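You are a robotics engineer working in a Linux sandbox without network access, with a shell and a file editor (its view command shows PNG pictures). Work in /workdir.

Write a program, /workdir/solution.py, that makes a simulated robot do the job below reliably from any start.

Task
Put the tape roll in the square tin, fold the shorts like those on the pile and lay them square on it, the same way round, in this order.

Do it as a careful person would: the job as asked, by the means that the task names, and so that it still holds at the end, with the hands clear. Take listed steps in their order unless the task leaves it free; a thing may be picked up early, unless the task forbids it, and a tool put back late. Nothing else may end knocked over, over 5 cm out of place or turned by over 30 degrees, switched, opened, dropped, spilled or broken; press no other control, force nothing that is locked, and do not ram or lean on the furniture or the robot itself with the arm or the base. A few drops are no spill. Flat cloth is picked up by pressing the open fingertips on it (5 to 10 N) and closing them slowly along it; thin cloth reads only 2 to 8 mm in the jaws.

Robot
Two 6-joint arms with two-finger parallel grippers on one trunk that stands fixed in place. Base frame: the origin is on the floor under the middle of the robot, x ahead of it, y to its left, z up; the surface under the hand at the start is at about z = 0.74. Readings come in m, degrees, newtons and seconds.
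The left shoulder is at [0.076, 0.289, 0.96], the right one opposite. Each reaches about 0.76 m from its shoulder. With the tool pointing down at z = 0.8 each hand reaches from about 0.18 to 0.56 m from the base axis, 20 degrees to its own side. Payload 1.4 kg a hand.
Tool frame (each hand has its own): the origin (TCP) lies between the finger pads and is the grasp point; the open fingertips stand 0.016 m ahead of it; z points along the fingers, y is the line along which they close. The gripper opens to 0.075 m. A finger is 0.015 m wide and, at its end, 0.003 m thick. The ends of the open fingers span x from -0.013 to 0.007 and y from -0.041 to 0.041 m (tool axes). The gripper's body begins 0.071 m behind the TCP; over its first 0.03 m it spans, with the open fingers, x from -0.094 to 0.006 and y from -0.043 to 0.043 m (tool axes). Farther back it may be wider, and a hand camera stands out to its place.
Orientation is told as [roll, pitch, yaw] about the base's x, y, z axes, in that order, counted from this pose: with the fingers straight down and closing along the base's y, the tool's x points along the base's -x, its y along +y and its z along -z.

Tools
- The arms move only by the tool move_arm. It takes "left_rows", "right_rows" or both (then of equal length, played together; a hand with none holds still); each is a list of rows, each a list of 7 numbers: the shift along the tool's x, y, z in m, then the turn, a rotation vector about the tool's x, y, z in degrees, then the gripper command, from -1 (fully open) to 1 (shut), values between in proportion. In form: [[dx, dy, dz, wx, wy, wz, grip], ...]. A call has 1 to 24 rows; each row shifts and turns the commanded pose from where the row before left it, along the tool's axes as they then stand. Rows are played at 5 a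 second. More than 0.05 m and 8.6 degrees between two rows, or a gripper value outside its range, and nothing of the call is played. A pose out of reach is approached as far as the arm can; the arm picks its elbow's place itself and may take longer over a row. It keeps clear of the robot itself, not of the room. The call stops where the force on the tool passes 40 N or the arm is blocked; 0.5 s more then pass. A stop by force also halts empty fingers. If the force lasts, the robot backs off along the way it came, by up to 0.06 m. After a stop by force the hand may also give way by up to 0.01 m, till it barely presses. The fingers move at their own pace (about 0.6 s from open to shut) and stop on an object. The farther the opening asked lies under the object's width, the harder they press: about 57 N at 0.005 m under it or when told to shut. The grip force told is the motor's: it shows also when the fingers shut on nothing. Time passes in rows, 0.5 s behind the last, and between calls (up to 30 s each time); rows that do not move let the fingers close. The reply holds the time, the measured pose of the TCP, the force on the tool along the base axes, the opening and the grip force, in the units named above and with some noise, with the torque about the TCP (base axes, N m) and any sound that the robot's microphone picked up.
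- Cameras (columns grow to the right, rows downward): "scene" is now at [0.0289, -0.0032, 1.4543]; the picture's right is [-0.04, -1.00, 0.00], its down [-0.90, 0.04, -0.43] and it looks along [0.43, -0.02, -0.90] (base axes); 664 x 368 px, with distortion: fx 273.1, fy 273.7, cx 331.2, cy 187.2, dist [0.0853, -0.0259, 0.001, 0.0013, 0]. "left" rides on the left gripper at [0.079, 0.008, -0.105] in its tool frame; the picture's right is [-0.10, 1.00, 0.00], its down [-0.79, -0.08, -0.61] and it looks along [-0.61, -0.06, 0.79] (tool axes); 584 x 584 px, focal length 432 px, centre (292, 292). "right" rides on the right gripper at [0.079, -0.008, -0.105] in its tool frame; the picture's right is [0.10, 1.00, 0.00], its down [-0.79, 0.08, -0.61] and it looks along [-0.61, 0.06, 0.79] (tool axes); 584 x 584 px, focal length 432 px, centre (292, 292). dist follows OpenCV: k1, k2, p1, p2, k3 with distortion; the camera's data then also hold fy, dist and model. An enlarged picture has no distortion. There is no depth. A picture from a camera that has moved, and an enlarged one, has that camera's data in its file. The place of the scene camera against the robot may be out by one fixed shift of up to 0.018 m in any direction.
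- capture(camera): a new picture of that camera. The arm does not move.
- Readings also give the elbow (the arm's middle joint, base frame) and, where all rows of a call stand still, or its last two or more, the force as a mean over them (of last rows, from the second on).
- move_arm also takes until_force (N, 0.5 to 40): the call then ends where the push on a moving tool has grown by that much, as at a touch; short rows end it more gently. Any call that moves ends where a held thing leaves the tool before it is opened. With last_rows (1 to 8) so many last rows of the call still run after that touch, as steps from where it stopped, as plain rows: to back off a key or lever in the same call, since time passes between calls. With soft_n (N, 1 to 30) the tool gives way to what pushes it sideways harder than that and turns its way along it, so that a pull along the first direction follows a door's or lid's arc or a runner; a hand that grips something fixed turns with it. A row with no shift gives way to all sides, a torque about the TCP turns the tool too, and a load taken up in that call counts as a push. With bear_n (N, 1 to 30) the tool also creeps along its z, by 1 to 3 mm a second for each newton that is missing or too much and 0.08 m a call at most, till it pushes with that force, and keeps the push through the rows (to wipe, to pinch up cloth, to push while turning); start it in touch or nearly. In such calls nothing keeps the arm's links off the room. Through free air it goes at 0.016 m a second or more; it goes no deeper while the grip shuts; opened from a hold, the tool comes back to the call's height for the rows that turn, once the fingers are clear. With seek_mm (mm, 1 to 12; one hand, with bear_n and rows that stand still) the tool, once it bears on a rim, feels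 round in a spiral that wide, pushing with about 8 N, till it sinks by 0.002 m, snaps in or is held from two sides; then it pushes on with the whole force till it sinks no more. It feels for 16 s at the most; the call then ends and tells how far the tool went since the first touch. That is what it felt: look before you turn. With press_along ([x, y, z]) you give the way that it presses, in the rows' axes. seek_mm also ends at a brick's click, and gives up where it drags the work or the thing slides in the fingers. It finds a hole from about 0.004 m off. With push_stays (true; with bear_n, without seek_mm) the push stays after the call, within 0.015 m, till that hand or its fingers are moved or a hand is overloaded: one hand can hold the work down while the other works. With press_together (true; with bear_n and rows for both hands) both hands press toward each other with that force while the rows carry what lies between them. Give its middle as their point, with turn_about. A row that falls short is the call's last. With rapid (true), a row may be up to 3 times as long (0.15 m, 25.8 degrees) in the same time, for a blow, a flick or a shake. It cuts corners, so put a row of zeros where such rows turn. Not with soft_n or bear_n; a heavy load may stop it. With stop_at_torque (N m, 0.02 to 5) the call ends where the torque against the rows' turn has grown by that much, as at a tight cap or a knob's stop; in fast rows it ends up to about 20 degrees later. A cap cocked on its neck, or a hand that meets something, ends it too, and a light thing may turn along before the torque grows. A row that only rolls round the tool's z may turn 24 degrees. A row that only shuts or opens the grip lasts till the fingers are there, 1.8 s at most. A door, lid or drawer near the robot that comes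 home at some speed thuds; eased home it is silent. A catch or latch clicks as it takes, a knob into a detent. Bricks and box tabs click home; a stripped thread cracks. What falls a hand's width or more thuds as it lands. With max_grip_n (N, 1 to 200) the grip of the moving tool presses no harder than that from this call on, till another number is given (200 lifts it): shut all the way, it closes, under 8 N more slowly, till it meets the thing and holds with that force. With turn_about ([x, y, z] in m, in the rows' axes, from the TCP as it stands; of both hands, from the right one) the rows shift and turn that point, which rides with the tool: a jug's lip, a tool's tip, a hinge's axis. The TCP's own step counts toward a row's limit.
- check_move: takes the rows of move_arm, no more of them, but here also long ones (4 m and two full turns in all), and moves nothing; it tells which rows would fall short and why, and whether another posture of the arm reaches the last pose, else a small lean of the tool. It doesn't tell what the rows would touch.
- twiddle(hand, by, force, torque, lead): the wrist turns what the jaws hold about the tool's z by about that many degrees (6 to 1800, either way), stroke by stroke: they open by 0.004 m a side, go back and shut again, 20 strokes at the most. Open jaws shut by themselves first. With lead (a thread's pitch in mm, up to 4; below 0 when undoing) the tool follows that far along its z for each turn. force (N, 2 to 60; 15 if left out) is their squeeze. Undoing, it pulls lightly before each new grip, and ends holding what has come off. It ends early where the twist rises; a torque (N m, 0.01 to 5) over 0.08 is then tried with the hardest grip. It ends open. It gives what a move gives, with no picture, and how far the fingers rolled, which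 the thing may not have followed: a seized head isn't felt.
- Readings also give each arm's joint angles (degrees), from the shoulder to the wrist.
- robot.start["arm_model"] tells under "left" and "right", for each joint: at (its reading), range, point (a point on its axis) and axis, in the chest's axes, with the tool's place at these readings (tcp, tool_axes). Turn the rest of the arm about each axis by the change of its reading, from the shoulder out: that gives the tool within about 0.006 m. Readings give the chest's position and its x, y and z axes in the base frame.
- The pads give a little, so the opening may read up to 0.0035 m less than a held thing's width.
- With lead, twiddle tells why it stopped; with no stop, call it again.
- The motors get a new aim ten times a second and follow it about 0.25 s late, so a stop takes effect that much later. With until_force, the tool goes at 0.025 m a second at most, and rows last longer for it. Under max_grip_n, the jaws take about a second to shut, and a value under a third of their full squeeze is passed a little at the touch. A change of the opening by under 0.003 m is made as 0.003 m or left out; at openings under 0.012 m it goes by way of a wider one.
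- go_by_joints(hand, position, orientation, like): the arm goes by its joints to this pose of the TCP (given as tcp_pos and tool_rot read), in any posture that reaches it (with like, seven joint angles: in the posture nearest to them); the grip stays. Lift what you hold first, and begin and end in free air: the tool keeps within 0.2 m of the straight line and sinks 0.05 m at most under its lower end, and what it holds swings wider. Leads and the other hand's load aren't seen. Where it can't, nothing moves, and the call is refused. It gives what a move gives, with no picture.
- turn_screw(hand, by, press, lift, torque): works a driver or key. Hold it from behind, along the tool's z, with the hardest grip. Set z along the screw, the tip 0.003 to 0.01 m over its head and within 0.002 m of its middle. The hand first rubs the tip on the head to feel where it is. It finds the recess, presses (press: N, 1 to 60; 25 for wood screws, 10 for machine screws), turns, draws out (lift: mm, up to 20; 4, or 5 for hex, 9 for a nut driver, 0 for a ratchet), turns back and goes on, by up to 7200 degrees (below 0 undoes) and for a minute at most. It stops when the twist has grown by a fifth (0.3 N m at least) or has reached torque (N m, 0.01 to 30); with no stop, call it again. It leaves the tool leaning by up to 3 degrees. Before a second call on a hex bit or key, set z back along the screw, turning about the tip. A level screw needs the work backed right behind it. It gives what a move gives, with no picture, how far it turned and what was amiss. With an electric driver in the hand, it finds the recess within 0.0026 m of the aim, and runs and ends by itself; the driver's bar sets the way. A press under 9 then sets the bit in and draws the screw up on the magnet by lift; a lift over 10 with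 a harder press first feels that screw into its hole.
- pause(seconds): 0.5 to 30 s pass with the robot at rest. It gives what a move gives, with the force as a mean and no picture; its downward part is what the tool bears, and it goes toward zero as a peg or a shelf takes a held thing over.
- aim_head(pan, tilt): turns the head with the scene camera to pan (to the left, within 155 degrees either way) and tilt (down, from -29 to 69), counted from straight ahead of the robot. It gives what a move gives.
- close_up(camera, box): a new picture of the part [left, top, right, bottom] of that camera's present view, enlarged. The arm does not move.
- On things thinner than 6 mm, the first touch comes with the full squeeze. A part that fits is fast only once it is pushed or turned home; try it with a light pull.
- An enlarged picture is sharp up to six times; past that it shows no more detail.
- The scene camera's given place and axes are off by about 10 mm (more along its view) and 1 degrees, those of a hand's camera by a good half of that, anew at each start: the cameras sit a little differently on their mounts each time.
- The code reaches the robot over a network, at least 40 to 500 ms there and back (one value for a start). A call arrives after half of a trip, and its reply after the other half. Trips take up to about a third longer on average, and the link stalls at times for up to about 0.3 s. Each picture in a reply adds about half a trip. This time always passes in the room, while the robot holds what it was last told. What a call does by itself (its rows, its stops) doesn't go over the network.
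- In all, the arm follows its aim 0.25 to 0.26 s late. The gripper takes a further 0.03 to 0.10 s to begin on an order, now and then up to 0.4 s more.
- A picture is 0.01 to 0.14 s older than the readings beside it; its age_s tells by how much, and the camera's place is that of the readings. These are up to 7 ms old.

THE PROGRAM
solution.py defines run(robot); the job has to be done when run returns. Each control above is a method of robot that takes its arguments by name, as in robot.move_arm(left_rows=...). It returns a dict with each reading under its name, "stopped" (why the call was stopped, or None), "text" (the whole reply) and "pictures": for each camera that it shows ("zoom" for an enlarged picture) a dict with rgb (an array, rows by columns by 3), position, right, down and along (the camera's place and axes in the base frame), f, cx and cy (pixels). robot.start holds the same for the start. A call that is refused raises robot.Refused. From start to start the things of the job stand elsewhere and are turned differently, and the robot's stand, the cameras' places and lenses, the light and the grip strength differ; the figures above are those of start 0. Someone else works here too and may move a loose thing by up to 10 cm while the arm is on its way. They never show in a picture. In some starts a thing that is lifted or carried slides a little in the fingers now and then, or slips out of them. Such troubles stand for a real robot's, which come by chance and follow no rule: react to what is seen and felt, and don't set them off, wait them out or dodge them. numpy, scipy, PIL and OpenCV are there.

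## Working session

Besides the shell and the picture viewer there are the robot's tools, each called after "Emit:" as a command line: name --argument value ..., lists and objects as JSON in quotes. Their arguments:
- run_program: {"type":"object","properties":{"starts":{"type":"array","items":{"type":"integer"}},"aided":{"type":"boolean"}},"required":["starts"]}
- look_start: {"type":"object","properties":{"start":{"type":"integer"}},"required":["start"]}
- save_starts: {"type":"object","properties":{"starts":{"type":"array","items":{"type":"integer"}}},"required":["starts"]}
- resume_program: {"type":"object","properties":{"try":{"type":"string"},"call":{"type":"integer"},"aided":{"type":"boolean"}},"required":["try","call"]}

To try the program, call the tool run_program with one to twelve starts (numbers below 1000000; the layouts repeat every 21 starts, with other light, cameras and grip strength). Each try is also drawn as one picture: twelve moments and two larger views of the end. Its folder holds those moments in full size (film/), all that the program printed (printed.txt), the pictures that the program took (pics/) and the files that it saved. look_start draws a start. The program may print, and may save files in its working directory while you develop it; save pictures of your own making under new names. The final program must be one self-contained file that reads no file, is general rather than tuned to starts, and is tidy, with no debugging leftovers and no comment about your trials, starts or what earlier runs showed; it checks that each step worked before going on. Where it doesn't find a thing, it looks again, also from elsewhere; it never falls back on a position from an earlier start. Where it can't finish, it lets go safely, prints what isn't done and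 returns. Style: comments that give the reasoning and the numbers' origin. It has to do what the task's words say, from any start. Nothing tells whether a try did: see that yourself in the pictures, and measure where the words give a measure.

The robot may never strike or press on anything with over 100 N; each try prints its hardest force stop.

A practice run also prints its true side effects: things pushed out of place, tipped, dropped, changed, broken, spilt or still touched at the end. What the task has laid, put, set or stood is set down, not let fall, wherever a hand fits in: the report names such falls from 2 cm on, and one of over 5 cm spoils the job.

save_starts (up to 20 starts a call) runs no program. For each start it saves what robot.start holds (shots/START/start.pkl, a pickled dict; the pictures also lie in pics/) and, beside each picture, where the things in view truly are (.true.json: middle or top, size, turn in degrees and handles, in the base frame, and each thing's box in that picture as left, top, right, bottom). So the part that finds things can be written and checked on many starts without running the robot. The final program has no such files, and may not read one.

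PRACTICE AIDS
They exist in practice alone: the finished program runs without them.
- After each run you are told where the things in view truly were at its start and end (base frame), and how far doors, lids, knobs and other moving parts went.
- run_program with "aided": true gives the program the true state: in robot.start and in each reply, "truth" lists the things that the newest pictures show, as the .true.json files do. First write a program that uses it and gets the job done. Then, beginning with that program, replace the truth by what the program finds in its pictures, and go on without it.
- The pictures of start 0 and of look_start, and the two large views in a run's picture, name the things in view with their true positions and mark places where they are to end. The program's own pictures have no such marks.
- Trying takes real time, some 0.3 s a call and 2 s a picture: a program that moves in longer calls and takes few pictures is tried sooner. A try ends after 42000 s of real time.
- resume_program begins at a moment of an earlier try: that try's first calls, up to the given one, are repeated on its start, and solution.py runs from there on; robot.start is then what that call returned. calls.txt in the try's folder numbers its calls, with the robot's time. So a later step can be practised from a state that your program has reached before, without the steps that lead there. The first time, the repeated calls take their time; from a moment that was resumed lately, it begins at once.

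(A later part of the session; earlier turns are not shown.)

```bash
cd /workdir/dev; cat > lib0.py <<'EOF'
import time, pickle
import numpy as np
import cv2
from scipy.spatial.transform import Rotation as Rot, Slerp

DOWN = np.diag([-1.0, 1.0, -1.0])
SIDE = {"left": 1.0, "right": -1.0}
def unit(v):
    v = np.asarray(v, float); return v / np.linalg.norm(v)
def rot(axis, deg):
    return Rot.from_rotvec(unit(axis) * np.radians(deg)).as_matrix()
def from_rpy(rpy):
    return Rot.from_euler("xyz", rpy, degrees=True).as_matrix() @ DOWN
def to_rpy(R):
    return Rot.from_matrix(R @ DOWN).as_euler("xyz", degrees=True)
def tool(yaw, lean=0.0, roll=0.0):
    return rot([0,0,1], yaw) @ rot([0,1,0], -lean) @ rot([0,0,1], roll) @ DOWN
def ik(side, p, R):
    w = np.asarray(p) - 0.1663 * R[:, 2] - 0.044 * R[:, 0] - [0.06, 0.3 * SIDE[side], 0.96]
    az = np.arctan2(w[1], w[0])
    er = np.array([np.cos(az), np.sin(az), 0]); n = np.array([-er[1], er[0], 0])
    s = R[:, 2] @ n
    d = unit(R[:, 2] - s * n)
    j4 = w - 0.074 * d
    r, h = j4 @ er - 0.02, j4[2]
    L = np.hypot(r, h); a, b = 0.264, 0.2522
    c = np.clip((a*a + L*L - b*b) / (2*a*L), -1, 1)
    q2 = 90 - np.degrees(np.arctan2(h, r) + np.arccos(c))
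    bend = 180 - np.degrees(np.arccos(np.clip((a*a + b*b - L*L) / (2*a*b), -1, 1)))
    q3 = bend + 13.76
    q4 = np.degrees(np.arctan2(-d[2], d @ er)) - q2 - (q3 - 90)
    x0 = np.cross(n, d)
    q6 = np.degrees(np.arctan2(np.cross(x0, R[:, 0]) @ R[:, 2], x0 @ R[:, 0]))
    return np.array([np.degrees(az), q2, q3, q4, np.degrees(np.arcsin(s)), q6]), L

class Bot:
    def __init__(s, robot):
        s.robot = robot; s.last = robot.start
        s.cmd = {h: s.pose(h) for h in SIDE}
        s.grip = {h: 1 - 2 * min(1, robot.start[h + "_width"] / 0.075) for h in SIDE}
        for h in SIDE: s.grip[h] = -1.0 if s.grip[h] < -0.9 else 1.0
        s.t0 = time.time()
    def pose(s, h):
        return np.array(s.last[h + "_tcp_pos"]), from_rpy(s.last[h + "_tool_rot"])
    def log(s, tag, hs=("left", "right")):
        r = s.last
        for h in hs:
            p, R = s.pose(h); cp, cR = s.cmd[h]
            print(f"[{r['time']:.1f}|{time.time()-s.t0:.0f}] {tag} {h[0]} p={np.round(p,4)} err={np.round((p-cp)*1000,1)} rerr={np.round(Rot.from_matrix(R@cR.T).as_rotvec(degrees=True),1)} F={r[h+'_force']} w={r[h+'_width']} ff={r[h+'_finger_force']} stop={r['stopped']}")
    def play(s, paths, **kw):
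        n = len(next(iter(paths.values())))
        for i in range(0, n, 24):
            args = {}
            for h, path in paths.items():
                p, R = s.cmd[h]; rows = []
                for q, Q, g in path[i:i+24]:
                    rows.append([*(R.T @ (q - p)), *Rot.from_matrix(R.T @ Q).as_rotvec(degrees=True), g])
                    p, R = q, Q; s.grip[h] = g
                s.cmd[h] = (p, R); args[h + "_rows"] = [[float(v) for v in r] for r in rows]
            s.last = s.robot.move_arm(**args, **kw)
            if s.last["stopped"]:
                for h in paths: s.cmd[h] = s.pose(h)
                break
        return s.last
    def go(s, goals, step=0.04, turn=8.0, arc=False, hold=0, **kw):
        n = 1
        for h, g in goals.items():
            p, R = s.cmd[h]
            n = max(n, np.linalg.norm(g[0] - p) * (1.3 if arc else 1) / step, np.degrees(Rot.from_matrix(R.T @ g[1]).magnitude()) / turn)
        n = int(np.ceil(n)); paths = {}
        for h, g in goals.items():
            p, R = s.cmd[h]; q = np.array(g[0], float)
            grip = g[2] if len(g) > 2 else s.grip[h]
            sl = Slerp([0, 1], Rot.from_matrix([R, g[1]])); path = []
            o = np.array([0.06, 0.3 * SIDE[h], 0])
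            cyl = lambda v: np.array([np.hypot(*(v - o)[:2]), np.arctan2((v - o)[1], (v - o)[0]), v[2]])
            for t in np.arange(1, n + 1) / n:
                if arc:
                    r, a, z = cyl(p) + t * (cyl(q) - cyl(p)); v = o + [r * np.cos(a), r * np.sin(a), z]
                else: v = p + t * (q - p)
                path.append((v, sl(t).as_matrix(), grip))
            paths[h] = path + [path[-1]] * hold
        return s.play(paths, **kw)
    def park(s, hs=("left", "right")):
        goals = {}
        for h in hs:
            a = 85 * SIDE[h]
            goals[h] = (np.array([0.06 + 0.3 * np.cos(np.radians(a)), 0.3 * SIDE[h] + 0.3 * np.sin(np.radians(a)), 1.03]), tool(a, 10))
        s.go(goals, arc=True)
    def shot(s, cam, tag=""):
        r = s.robot.capture(camera=cam)
        if "truth" in r:
            for t in r["truth"]["things"] if isinstance(r["truth"], dict) else r["truth"]:
                if "blue work" in t["name"]: print("TRUTH", tag, t)
        return r["pictures"][cam]
def things(r):
    t = r["truth"]
    return t["things"] if isinstance(t, dict) else t
EOF
cat > p1.py <<'EOF'

def run(robot):
    b = Bot(robot)
    T = things(robot.start)
    print(T)
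    sh = [t for t in T if t["name"] == "blue work shorts"][0]
    pile = [t for t in T if t["name"].startswith("folded")][0]
    for h in SIDE: print(h, ik(h, *b.pose(h)), robot.start[h + "_joint angles"])
    for i in range(3):
        b.go({h: b.cmd[h] for h in SIDE}); b.log("still")
    print(b.last["text"], list(b.last["pictures"]))
    b.park(); b.log("park")
    b.go({h: b.cmd[h] for h in SIDE}); b.log("still")
    b.shot("scene")
    robot.close_up(camera="scene", box=[380, 90, 560, 230])
    robot.close_up(camera="scene", box=[130, 60, 420, 270])
    c = np.array(pile["centre"])
    b.go({"right": (np.array([c[0]-0.17, c[1], 0.95]), tool(0, 20))}, arc=True); b.log("look", ["right"])
    b.go({"right": (np.array([c[0]-0.17, c[1]+0.12, 0.84]), tool(0, 30))}); b.log("look", ["right"])
    b.shot("right")
    b.go({"right": (np.array([c[0]-0.17, c[1]-0.14, 0.84]), tool(0, 30))}); b.log("look", ["right"])
    b.shot("right")
    b.go({"right": (np.array([c[0]-0.05, c[1]-0.20, 0.84]), tool(60, 25))}); b.log("look", ["right"])
    b.shot("right")
    b.go({"right": (np.array([c[0]-0.05, c[1]+0.0, 0.9]), tool(0, 25))}); b.log("look", ["right"])
    b.go({"right": (np.array([c[0]-0.05, c[1]+0.20, 0.84]), tool(-60, 25))}); b.log("look", ["right"])
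    b.shot("right")
    b.go({"right": (np.array([c[0]-0.1, c[1]+0.0, 0.98]), tool(0, 10))}); b.log("look", ["right"])
    b.park(["right"])
    # pinch near the left hem corner
    k = np.array(sh["own_corners"][0]); p = k + [0.07, -0.07, 0]
    R = tool(0, 0, 0)
    b.go({"left": (np.array([p[0], p[1], 0.98]), R)}, arc=True)
    b.go({"left": (np.array([p[0], p[1], 0.79]), R)}, hold=2); b.log("above", ["left"])
    b.play({"left": [(*b.cmd["left"], -1.0)] * 16}, bear_n=7); b.log("bear", ["left"]); print(b.last["text"])
    b.shot("left")
    b.play({"left": [(*b.cmd["left"], g) for g in np.linspace(-1, 1, 14)] + [(*b.cmd["left"], 1.0)] * 3}, bear_n=7); b.log("shut", ["left"]); print(b.last["text"])
    b.shot("left"); b.shot("scene")
    b.cmd["left"] = b.pose("left")
    b.go({"left": (np.array([p[0], p[1], 0.82]), R)}, step=0.02); b.log("lift", ["left"])
    b.shot("left"); b.shot("scene")
    b.go({"left": (np.array([p[0], p[1] - 0.15, 0.95]), R)}, step=0.02); b.log("lift", ["left"])
    b.shot("left"); b.shot("scene")
    b.go({"left": (np.array([p[0], p[1] - 0.4, 0.90]), R)}, step=0.02); b.log("lift", ["left"])
    b.shot("scene")
    b.go({"left": (np.array([p[0], p[1] - 0.5, 0.78]), R)}, step=0.02); b.log("lift", ["left"])
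    b.go({"left": (*b.cmd["left"], -1.0)}); b.log("open", ["left"])
    b.go({"left": (np.array([p[0], p[1] - 0.5, 0.98]), R)}); b.log("up", ["left"])
    b.park(["left"])
    b.shot("scene", "end")
EOF
cat lib0.py p1.py > ../solution.py
```

```text
(no output)
```

Emit:
run_program --starts '[9]' --aided true

```text
start 9: the program ran to its end; ended at 69 s after 40 calls; force stops 0; side effects: none; picture: runs/002_start9/film.png
truly, at the start (base frame, m): tape roll middle [0.24, -0.218, 0.749], turned -35.0 degrees; tin top [0.25, -0.324, 0.744], turned -4.0 degrees; blue work shorts middle [0.425, 0.165, 0.743], its own corners (two of the hem, then the upper outer ends) [[0.2, 0.491, 0.747], [0.174, -0.143, 0.746], [0.658, -0.043, 0.747], [0.673, 0.349, 0.751]], the middle of its top edge [0.666, 0.155, 0.742], 100% lying open; folded work shorts middle [0.508, -0.341, 0.764], turned -79.0 degrees; square tin middle [0.25, -0.324, 0.755], turned -4.0 degrees; folded work shorts middle [0.504, -0.346, 0.748], turned -81.0 degrees
truly, at the end (base frame, m): tape roll middle [0.24, -0.218, 0.749], turned -35.0 degrees; tin top [0.25, -0.324, 0.744], turned -4.0 degrees; blue work shorts middle [0.411, 0.051, 0.748], its own corners (two of the hem, then the upper outer ends) [[0.219, -0.009, 0.761], [0.174, -0.143, 0.744], [0.658, -0.041, 0.746], [0.502, 0.241, 0.749]], the middle of its top edge [0.661, 0.156, 0.751], 55% lying open; square tin middle [0.25, -0.324, 0.755], turned -4.0 degrees
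0.353, 0.751]], 'lies_open': 0.97, 'neck': [0.665, 0.157, 0.742]}
TRUTH  {'name': 'blue work shorts', 'centre': [0.424, 0.164, 0.747], 'corners': [[0.669, 0.353, 0.751], [0.232, 0.454, 0.745], [0.174, -0.143, 0.744], [0.658, -0.042, 0.746]], 'top_z': 0.81, 'own_corners': [[0.232, 0.454, 0.745], [0.174, -0.143, 0.744], [0.658, -0.042, 0.746], [0.669, 0.353, 0.751]], 'lies_open': 0.97, 'neck': [0.665, 0.157, 0.742]}
[54.4|209] lift l p=[0.2696 0.2695 0.9414] err=[-0.4 -1.5 -8.6] rerr=[-2.4  0.   0. ] F=[1.7, 1.3, -3.2] w=0.0032 ff=50.0 stop=None
TRUTH  {'name': 'blue work shorts', 'centre': [0.416, 0.136, 0.771], 'corners': [[0.595, 0.341, 0.748], [0.204, 0.288, 0.925], [0.174, -0.143, 0.744], [0.658, -0.041, 0.746]], 'top_z': 0.944, 'own_corners': [[0.224, 0.293, 0.87], [0.174, -0.143, 0.744], [0.658, -0.041, 0.746], [0.595, 0.341, 0.748]], 'lies_open': 0.77, 'neck': [0.663, 0.158, 0.742]}
TRUTH  {'name': 'blue work shorts', 'centre': [0.416, 0.136, 0.771], 'corners': [[0.595, 0.341, 0.748], [0.203, 0.283, 0.924], [0.174, -0.143, 0.744], [0.658, -0.041, 0.746]], 'top_z': 0.944, 'own_corners': [[0.223, 0.291, 0.869], [0.174, -0.143, 0.744], [0.658, -0.041, 0.746], [0.595, 0.341, 0.748]], 'lies_open': 0.77, 'neck': [0.663, 0.158, 0.742]}
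[58.0|236] lift l p=[0.2696 0.0224 0.9047] err=[-0.4  1.4  4.7] rerr=[-2.2 -0.4 -0. ] F=[-2.5, 4.3, -2.2] w=0.0032 ff=50.4 stop=None
TRUTH  {'name': 'blue work shorts', 'centre': [0.411, 0.071, 0.763], 'corners': [[0.518, 0.268, 0.749], [0.189, 0.153, 0.751], [0.174, -0.143, 0.744], [0.658, -0.041, 0.746]], 'top_z': 0.906, 'own_corners': [[0.224, 0.062, 0.836], [0.174, -0.143, 0.744], [0.658, -0.041, 0.746], [0.518, 0.268, 0.749]], 'lies_open': 0.59, 'neck': [0.663, 0.157, 0.746]}
[60.5|261] lift l p=[ 0.2705 -0.0775  0.7902] err=[ 0.5  1.5 10.2] rerr=[-1.2 -0.2 -0.1] F=[-3.8, 7.2, 1.3] w=0.0032 ff=50.1 stop=None
[61.7|273] open l p=[ 0.2697 -0.0812  0.7897] err=[-0.3 -2.2  9.7] rerr=[-1.6 -0.2 -0.2] F=[-1.5, 2.4, -0.2] w=0.0745 ff=0.0 stop=None
[63.3|274] up l p=[ 0.2691 -0.0762  0.9711] err=[-0.9  2.8 -8.9] rerr=[-2.2 -0.5  0.2] F=[-0.8, 2.1, -0.9] w=0.0745 ff=0.1 stop=None
TRUTH end {'name': 'blue work shorts', 'centre': [0.411, 0.051, 0.748], 'corners': [[0.629, 0.191, 0.765], [0.186, 0.14, 0.742], [0.174, -0.143, 0.744], [0.658, -0.041, 0.746]], 'top_z': 0.783, 'own_corners': [[0.219, -0.009, 0.761], [0.174, -0.143, 0.744], [0.658, -0.041, 0.746], [0.502, 0.241, 0.749]], 'lies_open': 0.55, 'neck': [0.661, 0.156, 0.751]}
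```

```bash
cd /workdir; ls runs/002_start9 runs/002_start9/pics runs/002_start9/film; grep -v TRUTH runs/002_start9/printed.txt | cut -c1-260 | head -90; cat runs/002_start9/calls.txt | cut -c1-150 | head -12
```

```text
runs/002_start9:
calls.txt
film
film.png
pics
printed.txt
solution.py

runs/002_start9/film:
00_0s.png
01_7s.png
02_13s.png
03_20s.png
04_32s.png
05_38s.png
06_50s.png
07_52s.png
08_58s.png
09_63s.png
10_69s.png
11_69s.png

runs/002_start9/pics:
000_left.json
000_left.png
000_right.json
000_right.png
000_scene.json
000_scene.png
007_scene.json
007_scene.png
008_zoom.json
008_zoom.png
009_zoom.json
009_zoom.png
013_right.json
013_right.png
015_right.json
015_right.png
017_right.json
017_right.png
021_right.json
021_right.png
030_left.json
030_left.png
033_left.json
033_left.png
034_scene.json
034_scene.png
036_left.json
036_left.png
037_scene.json
037_scene.png
039_left.json
039_left.png
040_scene.json
040_scene.png
042_scene.json
042_scene.png
049_scene.json
049_scene.png
[{'name': 'tape roll', 'centre': [0.24, -0.218, 0.749], 'size': [0.05, 0.05, 0.019], 'yaw': -35.0, 'tilt': 0, 'foot_top_z': [0.74, 0.759]}, {'name': 'tin', 'top': [0.25, -0.324, 0.744], 'size': [0.104, 0.104], 'yaw': -4.0}, {'name': 'blue work shorts', 'centre
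left (array([-45.39722069,  19.40814025,  87.73044144,  72.57661486,
        -0.56470183, -45.19967141]), np.float64(0.4123968750039085)) [45.4, 19.4, 0.0, 87.8, 72.5, 89.4, 45.2]
right (array([ 7.2116946 , 20.31407114, 86.59517363, 72.83078914, -0.33528731,
        7.21171935]), np.float64(0.4154511983382365)) [7.2, 20.3, 0.0, 86.6, 72.8, 90.4, 7.2]
[0.8|1] still l p=[0.2681 0.0422 0.954 ] err=[0. 0. 0.] rerr=[-0.1  0.   0. ] F=[-0.2, -0.5, 0.0] w=0.0751 ff=0.0 stop=None
[0.8|1] still r p=[ 0.3779 -0.2555  0.9532] err=[ 0.1 -0.3  0. ] rerr=[-0.1  0.  -0.1] F=[-0.2, 0.5, -0.1] w=0.0751 ff=0.2 stop=None
[1.6|1] still l p=[0.2681 0.0422 0.954 ] err=[0. 0. 0.] rerr=[-0.1  0.   0. ] F=[0.1, 0.8, -0.5] w=0.0751 ff=0.0 stop=None
[1.6|1] still r p=[ 0.3779 -0.2555  0.9532] err=[ 0.1 -0.3  0. ] rerr=[-0.1  0.  -0.1] F=[0.8, -0.2, -0.4] w=0.0751 ff=0.1 stop=None
[2.5|1] still l p=[0.2681 0.0422 0.954 ] err=[0. 0. 0.] rerr=[-0.1  0.   0. ] F=[-0.8, -0.3, 0.4] w=0.0751 ff=0.1 stop=None
[2.5|1] still r p=[ 0.3779 -0.2555  0.9532] err=[ 0.1 -0.3  0. ] rerr=[-0.1  0.  -0.1] F=[0.0, -0.5, 0.8] w=0.0751 ff=0.1 stop=None
time: 2.5
left_tcp_pos: [0.2681, 0.0422, 0.954]
left_tool_rot: [-0.7, 0.2, -0.2]
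left_force: [-0.8, -0.3, 0.4]
left_mean force: [0.16, -0.01, 0.37]
left_wrist_torque: [0.02, -0.02, -0.01]
left_width: 0.0751
left_finger_force: 0.1
left_joint angles: [45.4, 19.4, 0.0, 87.8, 72.5, 89.4, 45.2]
left_elbow: [0.1358, 0.2229, 1.2091]
right_tcp_pos: [0.3779, -0.2555, 0.9532]
right_tool_rot: [-0.4, -0.3, -0.1]
right_force: [0.0, -0.5, 0.8]
right_mean force: [-0.15, -0.23, -0.23]
right_wrist_torque: [-0.03, 0.0, -0.01]
right_width: 0.0751
right_finger_force: 0.1
right_joint angles: [7.1, 20.3, 0.0, 86.6, 72.8, 90.4, 7.2]
right_elbow: [0.1712, -0.286, 1.2078]
left joints allow a turn about the tool's z of: [170.0, -70.0]
right joints allow a turn about the tool's z of: [110.0, -130.0]
chest position: [0.0, -0.0001, 0.9599]
chest axes: [[1.0, 0.0, 0.0], [0.0, 1.0, 0.0], [0.0, 0.0, 1.0]]
head pan, tilt: [8.0, 64.3] []
[7.1|4] park l p=[0.0862 0.6015 1.0261] err=[ 0.1  2.6 -3.9] rerr=[-0.3  0.5  0.2] F=[1.0, 3.4, 1.3] w=0.0751 ff=0.1 stop=None
[7.1|4] park r p=[ 0.0864 -0.5987  1.0272] err=[ 0.3  0.2 -2.8] rerr=[ 0.2  0.5 -0.2] F=[1.0, -2.9, 1.0] w=0.0751 ff=0.1 stop=None
[8.0|5] still l p=[0.0859 0.6016 1.026 ] err=[-0.2  2.7 -4. ] rerr=[-0.3  0.6  0.3] F=[0.5, 2.5, 1.4] w=0.0751 ff=0.0 stop=None
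[8.0|5] still r p=[ 0.0863 -0.5987  1.0271] err=[ 0.2  0.2 -2.9] rerr=[ 0.1  0.6 -0.2] F=[0.5, -0.8, 0.3] w=0.0751 ff=0.0 stop=None
[11.6|8] look r p=[ 0.3392 -0.3412  0.9489] err=[ 1.2 -0.2 -1.1] rerr=[ 0.7  0.4 -0.6] F=[-0.1, 0.3, 0.4] w=0.0751 ff=0.1 stop=None
[13.2|9] look r p=[ 0.34   -0.2225  0.8426] err=[ 2.  -1.5  2.6] rerr=[ 0.4 -0.2  0.2] F=[0.4, -1.1, 1.7] w=0.0751 ff=0.0 stop=None
[15.5|11] look r p=[ 0.3366 -0.4795  0.8399] err=[-1.4  1.5 -0.1] rerr=[-0.3  0.1 -0.2] F=[-2.4, 4.2, -0.2] w=0.0751 ff=0.1 stop=None
[17.9|13] look r p=[ 0.4562 -0.5427  0.8423] err=[-1.8 -1.7  2.3] rerr=[ 0.1 -0.3 -0.7] F=[-6.8, 5.1, -0.3] w=0.0751 ff=0.0 stop=None
[20.4|15] look r p=[ 0.4584 -0.3411  0.8981] err=[ 0.4 -0.1 -1.9] rerr=[0.5 0.2 0.2] F=[3.4, -0.6, 0.5] w=0.0751 ff=0.1 stop=None
[22.7|16] look r p=[ 0.4577 -0.1395  0.8421] err=[-0.3  1.5  2.1] rerr=[ 0.5 -0.  -0.1] F=[-5.5, -4.3, 0.4] w=0.0751 ff=0.1 stop=None
[25.5|19] look r p=[ 0.4083 -0.3397  0.9791] err=[ 0.3  1.3 -0.9] rerr=[-0.2  0.4 -0.2] F=[3.4, -0.1, 0.6] w=0.0751 ff=0.0 stop=None
[33.8|24] above l p=[0.2703 0.4215 0.7922] err=[0.3 0.5 2.2] rerr=[ 0.5 -0.4  0.4] F=[-0.4, -0.1, 0.6] w=0.0751 ff=0.1 stop=None
[37.7|40] bear l p=[0.2708 0.4218 0.7589] err=[  0.8   0.8 -31.1] rerr=[ 0.6 -0.2  0.2] F=[-1.7, -0.2, 9.3] w=0.0748 ff=0.0 stop=None
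time: 37.7
left_tcp_pos: [0.2708, 0.4218, 0.7589]
left_tool_rot: [0.6, -0.2, 0.2]
left_force: [-1.7, -0.2, 9.3]
left_mean force: [-0.62, -0.16, 4.86]
left_wrist_torque: [0.17, 0.03, 0.03]
left_width: 0.0748
left_finger_force: 0.0
left_joint angles: [-25.3, 24.3, 0.0, 132.4, 22.8, 90.5, -25.1]
left_elbow: [0.1759, 0.3551, 1.2009]
right_tcp_pos: [0.0885, -0.6003, 1.0258]
right_tool_rot: [0.0, -9.7, -84.7]
right_force: [0.7, -1.8, -0.1]
right_mean force: [0.38, -1.94, 0.34]
right_wrist_torque: [-0.01, 0.0, 0.01]
right_width: 0.0751
right_finger_force: 0.0
right_joint angles: [-84.6, 8.1, 0.0, 84.5, 77.7, 90.0, 0.1]
right_elbow: [0.065, -0.357, 1.2209]
left joints allow a turn about the tool's z of: [90.0, -130.0]
chest position: [-0.0001, -0.0002, 0.9599]
chest axes: [[1.0, 0.0, 0.0001], [0.0, 1.0, 0.0001], [-0.0001, -0.0001, 1.0]]
head pan, tilt: [8.0, 64.3]
[49.5|163] shut l p=[0.2716 0.4262 0.7574] err=[  1.6   5.2 -32.6] rerr=[ 1.9  0.1 -0.1] F=[2.1, 1.3, 10.3] w=0.007 ff=24.1 stop=None
time: 49.5
left_tcp_pos: [0.2716, 0.4262, 0.7574]
left_tool_rot: [1.9, 0.1, -0.1]
left_force: [2.1, 1.3, 10.3]
left_mean force: [0.28, 0.46, 10.02]
left_wrist_torque: [-0.01, 0.04, -0.01]
left_width: 0.007
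left_finger_force: 24.1
left_joint angles: [-25.3, 24.9, 0.0, 132.1, 22.3, 91.7, -25.4]
left_elbow: [0.179, 0.3561, 1.1989]
right_tcp_pos: [0.0885, -0.6003, 1.0258]
right_tool_rot: [0.0, -9.7, -84.7]
right_force: [0.0, -2.0, 0.6]
right_mean force: [0.31, -1.83, 0.38]
right_wrist_torque: [-0.04, 0.03, 0.04]
right_width: 0.0751
right_finger_force: 0.1
right_joint angles: [-84.6, 8.1, 0.0, 84.5, 77.7, 90.0, 0.1]
1 0.8 s move_arm
2 1.6 s move_arm
3 2.5 s move_arm
4 7.1 s move_arm
5 8.0 s move_arm
6 8.1 s capture
7 8.3 s close_up
8 8.5 s close_up
9 11.6 s move_arm
10 13.2 s move_arm
11 13.4 s capture
12 15.5 s move_arm
```

View /workdir/runs/002_start9/film.png

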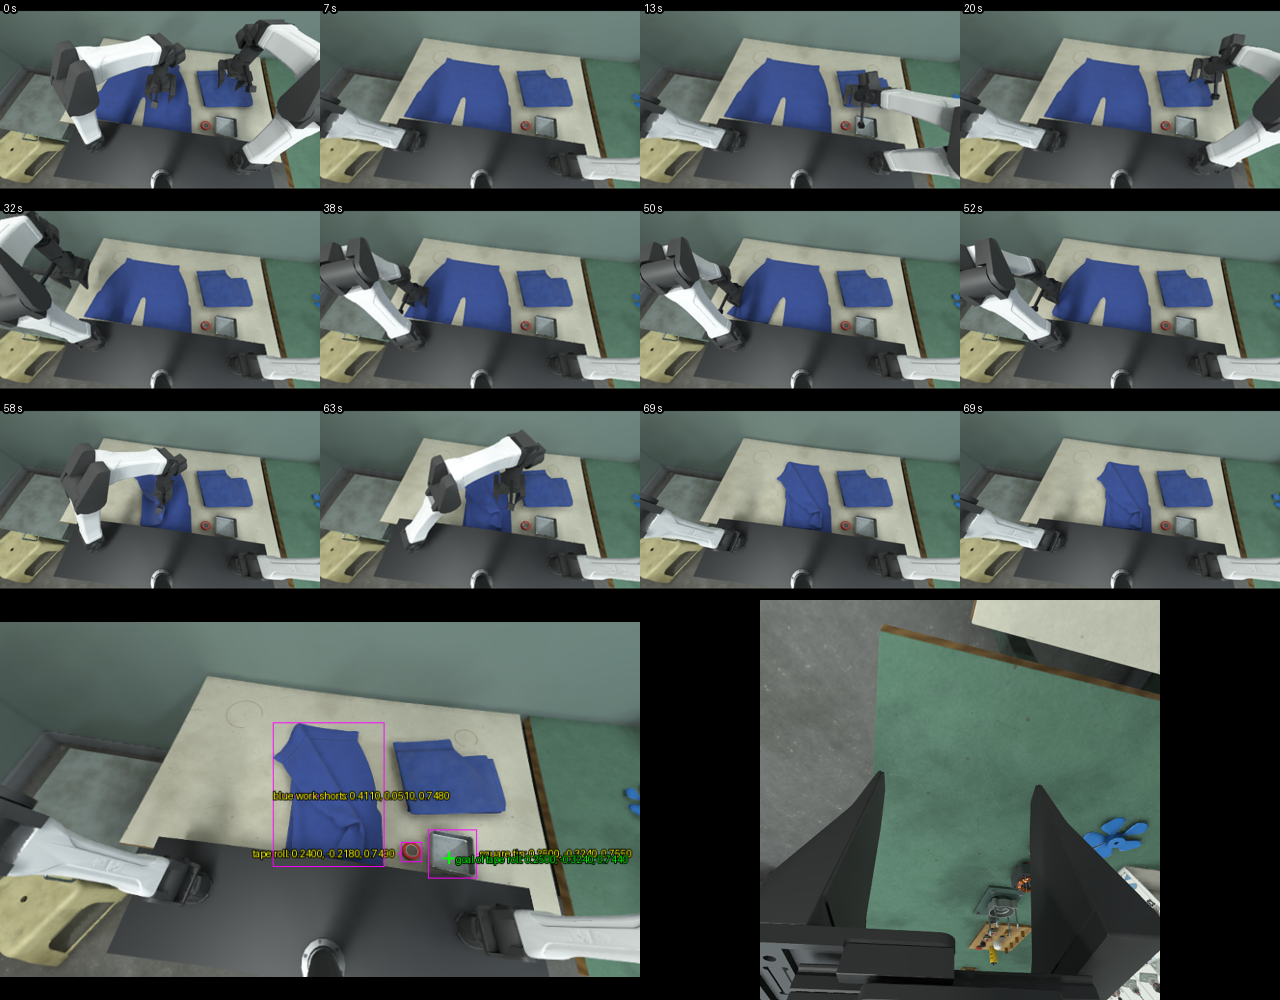

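```bash
cd /workdir; cat > dev/mont.py <<'EOF'
import sys
from PIL import Image, ImageDraw
out=sys.argv[1]; cols=int(sys.argv[2]); w=int(sys.argv[3]); fs=sys.argv[4:]
ims=[]
for f in fs:
    box=None
    if '@' in f: f,box=f.split('@'); box=tuple(map(int,box.split(',')))
    a=Image.open(f).convert('RGB')
    if box: a=a.crop(box)
    a=a.resize((w,int(a.height*w/a.width)),Image.LANCZOS)
    ImageDraw.Draw(a).text((3,3),f.split('/')[-1],fill=(255,255,0)); ims.append(a)
rows=[ims[i:i+cols] for i in range(0,len(ims),cols)]
H=sum(max(a.height for a in r) for r in rows)
im=Image.new('RGB',(w*cols,H)); y=0
for r in rows:
    for j,a in enumerate(r): im.paste(a,(j*w,y))
    y+=max(a.height for a in r)
im.save(out)
EOF
P=runs/002_start9/pics; python3 dev/mont.py z.png 3 584 $P/013_right.png $P/015_right.png $P/017_right.png $P/021_right.png $P/008_zoom.png $P/009_zoom.png;  python3 dev/mont.py z2.png 4 450 $P/030_left.png $P/033_left.png $P/036_left.png $P/039_left.png $P/037_scene.png@80,50,450,300 $P/040_scene.png@80,50,450,300 $P/042_scene.png@80,50,450,300 $P/049_scene.png@80,50,450,300
```

```text
(no output)
```

View /workdir/z.png

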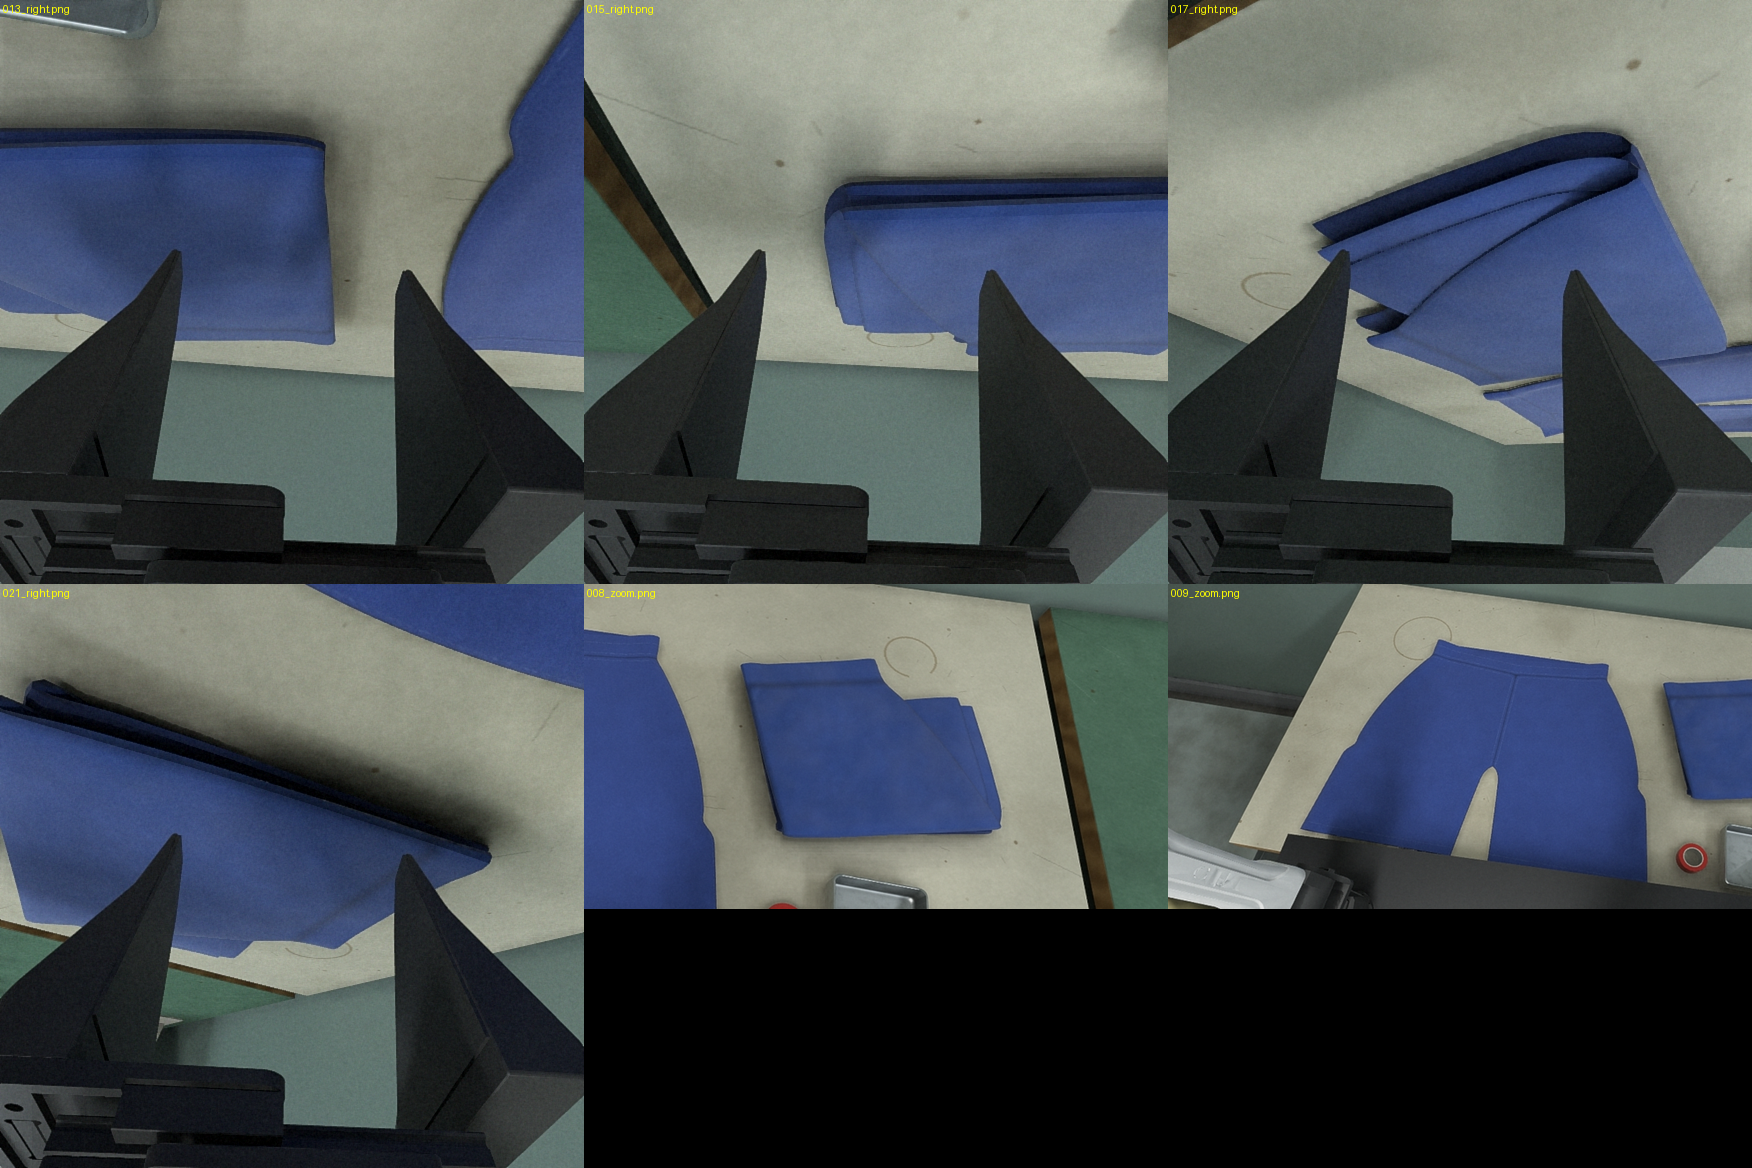

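View /workdir/z2.png

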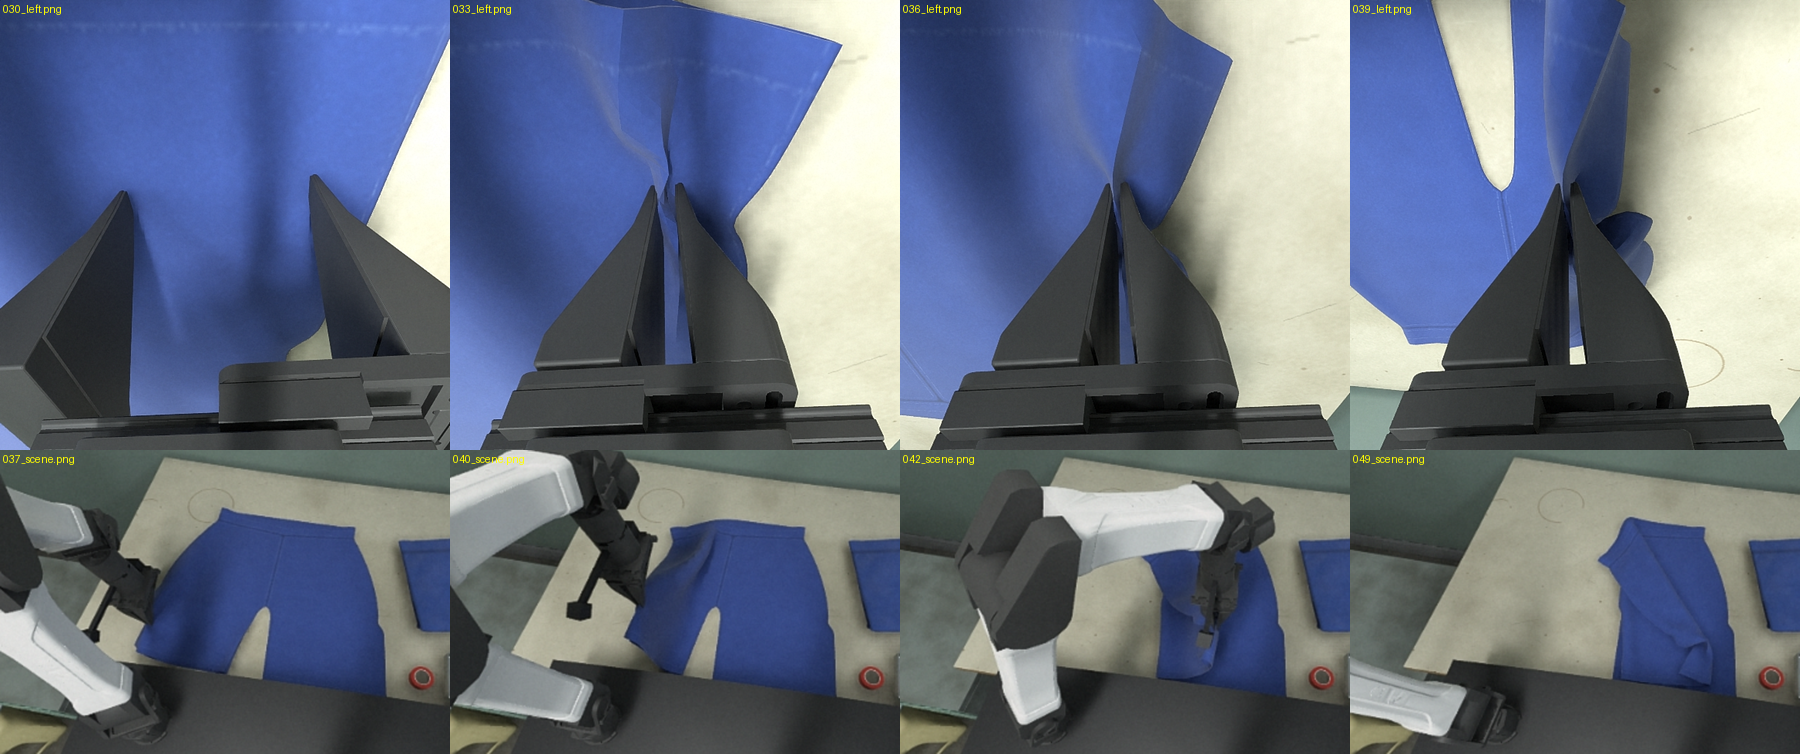

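```bash
cd /workdir/dev; cat > p2.py <<'EOF'

def run(robot):
    b = Bot(robot)
    b.park()
    out = {"start": robot.start}
    out["scene0"] = robot.capture(camera="scene")
    r = robot.aim_head(pan=0, tilt=60)
    out["aim"] = r
    out["scene"] = robot.capture(camera="scene")
    out["zl"] = robot.close_up(camera="scene", box=[90, 40, 380, 290])
    out["zr"] = robot.close_up(camera="scene", box=[290, 60, 540, 290])
    pickle.dump(out, open("views.pkl", "wb"))
EOF
cat lib0.py p2.py > ../solution.py; which gcc g++ cc clang; python3 -c "import numba" ; python3 -c "import mujoco"; python3 -c "import matplotlib"
```

```text
which: no gcc in (/usr/local/sbin:/usr/local/bin:/usr/sbin:/usr/bin:/sbin:/bin)
which: no g++ in (/usr/local/sbin:/usr/local/bin:/usr/sbin:/usr/bin:/sbin:/bin)
which: no cc in (/usr/local/sbin:/usr/local/bin:/usr/sbin:/usr/bin:/sbin:/bin)
which: no clang in (/usr/local/sbin:/usr/local/bin:/usr/sbin:/usr/bin:/sbin:/bin)
Traceback (most recent call last):
  File "<string>", line 1, in <module>
    import numba
ModuleNotFoundError: No module named 'numba'
Traceback (most recent call last):
  File "<string>", line 1, in <module>
    import matplotlib
ModuleNotFoundError: No module named 'matplotlib'
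```

Emit:
run_program --starts '[21,22,23,24,25,26,27,28,29,30]' --aided true

```text
start 21: the program ran to its end; ended at 6 s after 6 calls; force stops 0; side effects: none; picture: runs/003_start21/film.png
truly, at the start (base frame, m): tape roll middle [0.384, -0.188, 0.749], turned -75.0 degrees; tin top [0.383, -0.368, 0.744], turned -93.0 degrees; blue work shorts middle [0.534, 0.186, 0.743], its own corners (two of the hem, then the upper outer ends) [[0.312, 0.514, 0.747], [0.281, -0.119, 0.746], [0.765, -0.025, 0.747], [0.784, 0.368, 0.751]], the middle of its top edge [0.776, 0.174, 0.742], 100% lying open; square tin middle [0.383, -0.368, 0.755], turned -93.0 degrees; folded work shorts middle [0.675, -0.322, 0.764], turned -88.0 degrees; folded work shorts middle [0.669, -0.332, 0.748], turned -90.0 degrees
truly, at the end (base frame, m): tape roll middle [0.384, -0.188, 0.749], turned -75.0 degrees; tin top [0.383, -0.368, 0.744], turned -93.0 degrees; blue work shorts middle [0.534, 0.186, 0.743], its own corners (two of the hem, then the upper outer ends) [[0.312, 0.514, 0.747], [0.281, -0.119, 0.746], [0.765, -0.025, 0.747], [0.784, 0.368, 0.751]], the middle of its top edge [0.776, 0.174, 0.742], 100% lying open

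start 22: the program ran to its end; ended at 6 s after 6 calls; force stops 0; side effects: none; picture: runs/003_start22/film.png
truly, at the start (base frame, m): tape roll middle [0.308, -0.116, 0.749], turned 5.0 degrees; tin top [0.36, -0.309, 0.744], turned -92.0 degrees; blue work shorts middle [0.507, 0.245, 0.743], its own corners (two of the hem, then the upper outer ends) [[0.283, 0.572, 0.747], [0.255, -0.061, 0.746], [0.74, 0.036, 0.747], [0.756, 0.429, 0.751]], the middle of its top edge [0.749, 0.234, 0.742], 100% lying open; square tin middle [0.36, -0.309, 0.755], turned -92.0 degrees; folded work shorts middle [0.621, -0.23, 0.764], turned -90.0 degrees; folded work shorts middle [0.614, -0.242, 0.748], turned -93.0 degrees
truly, at the end (base frame, m): tape roll middle [0.308, -0.116, 0.749], turned 5.0 degrees; tin top [0.36, -0.309, 0.744], turned -92.0 degrees; blue work shorts middle [0.507, 0.245, 0.743], its own corners (two of the hem, then the upper outer ends) [[0.283, 0.572, 0.747], [0.255, -0.061, 0.746], [0.74, 0.036, 0.747], [0.756, 0.429, 0.751]], the middle of its top edge [0.749, 0.234, 0.742], 100% lying open

start 23: the program ran to its end; ended at 6 s after 6 calls; force stops 0; side effects: none; picture: runs/003_start23/film.png
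truly, at the start (base frame, m): tape roll middle [0.365, -0.108, 0.749], turned -81.0 degrees; tin top [0.263, -0.305, 0.744], turned -103.0 degrees; blue work shorts middle [0.507, 0.214, 0.743], its own corners (two of the hem, then the upper outer ends) [[0.345, 0.576, 0.747], [0.205, -0.043, 0.746], [0.699, -0.033, 0.747], [0.785, 0.351, 0.751]], the middle of its top edge [0.743, 0.161, 0.742], 100% lying open; square tin middle [0.263, -0.305, 0.755], turned -103.0 degrees; folded work shorts middle [0.55, -0.284, 0.764], turned -90.0 degrees; folded work shorts middle [0.546, -0.289, 0.748], turned -93.0 degrees
truly, at the end (base frame, m): tape roll middle [0.365, -0.108, 0.749], turned -81.0 degrees; tin top [0.263, -0.305, 0.744], turned -103.0 degrees; blue work shorts middle [0.507, 0.214, 0.743], its own corners (two of the hem, then the upper outer ends) [[0.345, 0.576, 0.747], [0.205, -0.043, 0.746], [0.699, -0.033, 0.747], [0.785, 0.351, 0.751]], the middle of its top edge [0.743, 0.161, 0.742], 100% lying open; front end shield middle [0.24, -0.864, 0.754], turned -103.0 degrees

start 24: the program ran to its end; ended at 7 s after 6 calls; force stops 0; side effects: none; picture: runs/003_start24/film.png
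truly, at the start (base frame, m): tape roll middle [0.3, -0.24, 0.749], turned 80.0 degrees; tin top [0.298, -0.38, 0.744], turned -93.0 degrees; blue work shorts middle [0.451, 0.173, 0.743], its own corners (two of the hem, then the upper outer ends) [[0.231, 0.503, 0.747], [0.197, -0.131, 0.746], [0.682, -0.038, 0.747], [0.703, 0.354, 0.751]], the middle of its top edge [0.693, 0.16, 0.742], 100% lying open; square tin middle [0.298, -0.38, 0.755], turned -93.0 degrees; folded work shorts middle [0.597, -0.317, 0.764], turned -87.0 degrees; folded work shorts middle [0.592, -0.326, 0.748], turned -89.0 degrees
truly, at the end (base frame, m): tape roll middle [0.3, -0.24, 0.749], turned 80.0 degrees; tin top [0.298, -0.38, 0.744], turned -93.0 degrees; blue work shorts middle [0.451, 0.173, 0.743], its own corners (two of the hem, then the upper outer ends) [[0.231, 0.503, 0.747], [0.197, -0.131, 0.746], [0.682, -0.038, 0.747], [0.703, 0.354, 0.751]], the middle of its top edge [0.693, 0.16, 0.742], 100% lying open; square tin middle [0.298, -0.38, 0.755], turned -93.0 degrees

start 25: the program ran to its end; ended at 8 s after 6 calls; force stops 0; side effects: none; picture: runs/003_start25/film.png
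truly, at the start (base frame, m): tape roll middle [0.391, -0.118, 0.749], turned 75.0 degrees; tin top [0.367, -0.285, 0.744], turned -93.0 degrees; blue work shorts middle [0.524, 0.266, 0.743], its own corners (two of the hem, then the upper outer ends) [[0.306, 0.597, 0.747], [0.267, -0.036, 0.746], [0.753, 0.053, 0.747], [0.777, 0.446, 0.751]], the middle of its top edge [0.766, 0.251, 0.742], 100% lying open; square tin middle [0.367, -0.285, 0.755], turned -93.0 degrees; folded work shorts middle [0.665, -0.221, 0.764], turned -102.0 degrees
truly, at the end (base frame, m): tape roll middle [0.391, -0.118, 0.749], turned 75.0 degrees; tin top [0.367, -0.285, 0.744], turned -93.0 degrees; blue work shorts middle [0.524, 0.266, 0.743], its own corners (two of the hem, then the upper outer ends) [[0.306, 0.597, 0.747], [0.267, -0.036, 0.746], [0.753, 0.053, 0.747], [0.777, 0.446, 0.751]], the middle of its top edge [0.766, 0.251, 0.742], 100% lying open

start 26: the program ran to its end; ended at 8 s after 6 calls; force stops 0; side effects: none; picture: runs/003_start26/film.png
truly, at the start (base frame, m): tape roll middle [0.34, -0.171, 0.749], turned -3.0 degrees; tin top [0.303, -0.283, 0.744], turned -93.0 degrees; blue work shorts middle [0.451, 0.271, 0.743], its own corners (two of the hem, then the upper outer ends) [[0.228, 0.599, 0.747], [0.199, -0.035, 0.746], [0.683, 0.062, 0.747], [0.701, 0.455, 0.751]], the middle of its top edge [0.693, 0.26, 0.742], 100% lying open; square tin middle [0.303, -0.283, 0.755], turned -93.0 degrees; folded work shorts middle [0.58, -0.226, 0.764], turned -104.0 degrees; folded work shorts middle [0.576, -0.228, 0.748], turned -107.0 degrees
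truly, at the end (base frame, m): tape roll middle [0.34, -0.171, 0.749], turned -3.0 degrees; tin top [0.303, -0.283, 0.744], turned -93.0 degrees; blue work shorts middle [0.451, 0.271, 0.743], its own corners (two of the hem, then the upper outer ends) [[0.228, 0.599, 0.747], [0.199, -0.035, 0.746], [0.683, 0.062, 0.747], [0.701, 0.455, 0.751]], the middle of its top edge [0.693, 0.26, 0.742], 100% lying open

start 27: the program ran to its end; ended at 6 s after 6 calls; force stops 0; side effects: none; picture: runs/003_start27/film.png
truly, at the start (base frame, m): tape roll middle [0.341, -0.273, 0.749], turned 86.0 degrees; tin top [0.435, -0.395, 0.744], turned -88.0 degrees; blue work shorts middle [0.534, 0.17, 0.743], its own corners (two of the hem, then the upper outer ends) [[0.283, 0.477, 0.747], [0.31, -0.157, 0.746], [0.784, -0.018, 0.747], [0.767, 0.375, 0.751]], the middle of its top edge [0.776, 0.18, 0.742], 100% lying open; square tin middle [0.435, -0.395, 0.755], turned -88.0 degrees; folded work shorts middle [0.683, -0.323, 0.764], turned -74.0 degrees
truly, at the end (base frame, m): tape roll middle [0.341, -0.273, 0.749], turned 86.0 degrees; tin top [0.435, -0.395, 0.744], turned -88.0 degrees; blue work shorts middle [0.534, 0.17, 0.743], its own corners (two of the hem, then the upper outer ends) [[0.283, 0.477, 0.747], [0.31, -0.157, 0.746], [0.784, -0.018, 0.747], [0.767, 0.375, 0.751]], the middle of its top edge [0.776, 0.18, 0.742], 100% lying open

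start 28: the program ran to its end; ended at 7 s after 6 calls; force stops 0; side effects: none; picture: runs/003_start28/film.png
truly, at the start (base frame, m): tape roll middle [0.437, -0.116, 0.749], turned -74.0 degrees; blue work shorts middle [0.512, 0.333, 0.743], its own corners (two of the hem, then the upper outer ends) [[0.22, 0.602, 0.747], [0.334, -0.022, 0.746], [0.785, 0.181, 0.747], [0.713, 0.568, 0.751]], the middle of its top edge [0.749, 0.376, 0.742], 100% lying open; square tin middle [0.491, -0.24, 0.755], turned -80.0 degrees; folded work shorts middle [0.726, -0.134, 0.764], turned -79.0 degrees
truly, at the end (base frame, m): tape roll middle [0.437, -0.116, 0.749], turned -74.0 degrees; tin top [0.491, -0.24, 0.744], turned -80.0 degrees; blue work shorts middle [0.512, 0.333, 0.743], its own corners (two of the hem, then the upper outer ends) [[0.22, 0.602, 0.747], [0.334, -0.022, 0.746], [0.785, 0.181, 0.747], [0.713, 0.568, 0.751]], the middle of its top edge [0.749, 0.376, 0.742], 100% lying open

start 29: the program ran to its end; ended at 8 s after 6 calls; force stops 0; side effects: none; picture: runs/003_start29/film.png
truly, at the start (base frame, m): tape roll middle [0.397, -0.056, 0.749], turned 12.0 degrees; tin top [0.491, -0.241, 0.744], turned -76.0 degrees; blue work shorts middle [0.477, 0.333, 0.743], its own corners (two of the hem, then the upper outer ends) [[0.171, 0.584, 0.747], [0.322, -0.032, 0.746], [0.759, 0.198, 0.747], [0.665, 0.579, 0.751]], the middle of its top edge [0.712, 0.39, 0.742], 100% lying open; square tin middle [0.491, -0.241, 0.755], turned -76.0 degrees
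truly, at the end (base frame, m): tape roll middle [0.397, -0.056, 0.749], turned 12.0 degrees; tin top [0.491, -0.241, 0.744], turned -76.0 degrees; blue work shorts middle [0.477, 0.333, 0.743], its own corners (two of the hem, then the upper outer ends) [[0.171, 0.584, 0.747], [0.322, -0.032, 0.746], [0.759, 0.198, 0.747], [0.665, 0.579, 0.751]], the middle of its top edge [0.712, 0.39, 0.742], 100% lying open

start 30: the program ran to its end; ended at 6 s after 6 calls; force stops 0; side effects: none; picture: runs/003_start30/film.png
truly, at the start (base frame, m): tape roll middle [0.24, -0.218, 0.749], turned -35.0 degrees; tin top [0.25, -0.324, 0.744], turned -4.0 degrees; blue work shorts middle [0.425, 0.165, 0.743], its own corners (two of the hem, then the upper outer ends) [[0.2, 0.491, 0.747], [0.174, -0.143, 0.746], [0.658, -0.043, 0.747], [0.673, 0.349, 0.751]], the middle of its top edge [0.666, 0.155, 0.742], 100% lying open; square tin middle [0.25, -0.324, 0.755], turned -4.0 degrees; folded work shorts middle [0.508, -0.341, 0.764], turned -79.0 degrees; folded work shorts middle [0.504, -0.346, 0.748], turned -81.0 degrees
truly, at the end (base frame, m): tape roll middle [0.24, -0.218, 0.749], turned -35.0 degrees; tin top [0.25, -0.324, 0.744], turned -4.0 degrees; blue work shorts middle [0.425, 0.165, 0.743], its own corners (two of the hem, then the upper outer ends) [[0.2, 0.491, 0.747], [0.174, -0.143, 0.746], [0.658, -0.043, 0.747], [0.673, 0.349, 0.751]], the middle of its top edge [0.666, 0.155, 0.742], 100% lying open; square tin middle [0.25, -0.324, 0.755], turned -4.0 degrees
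```

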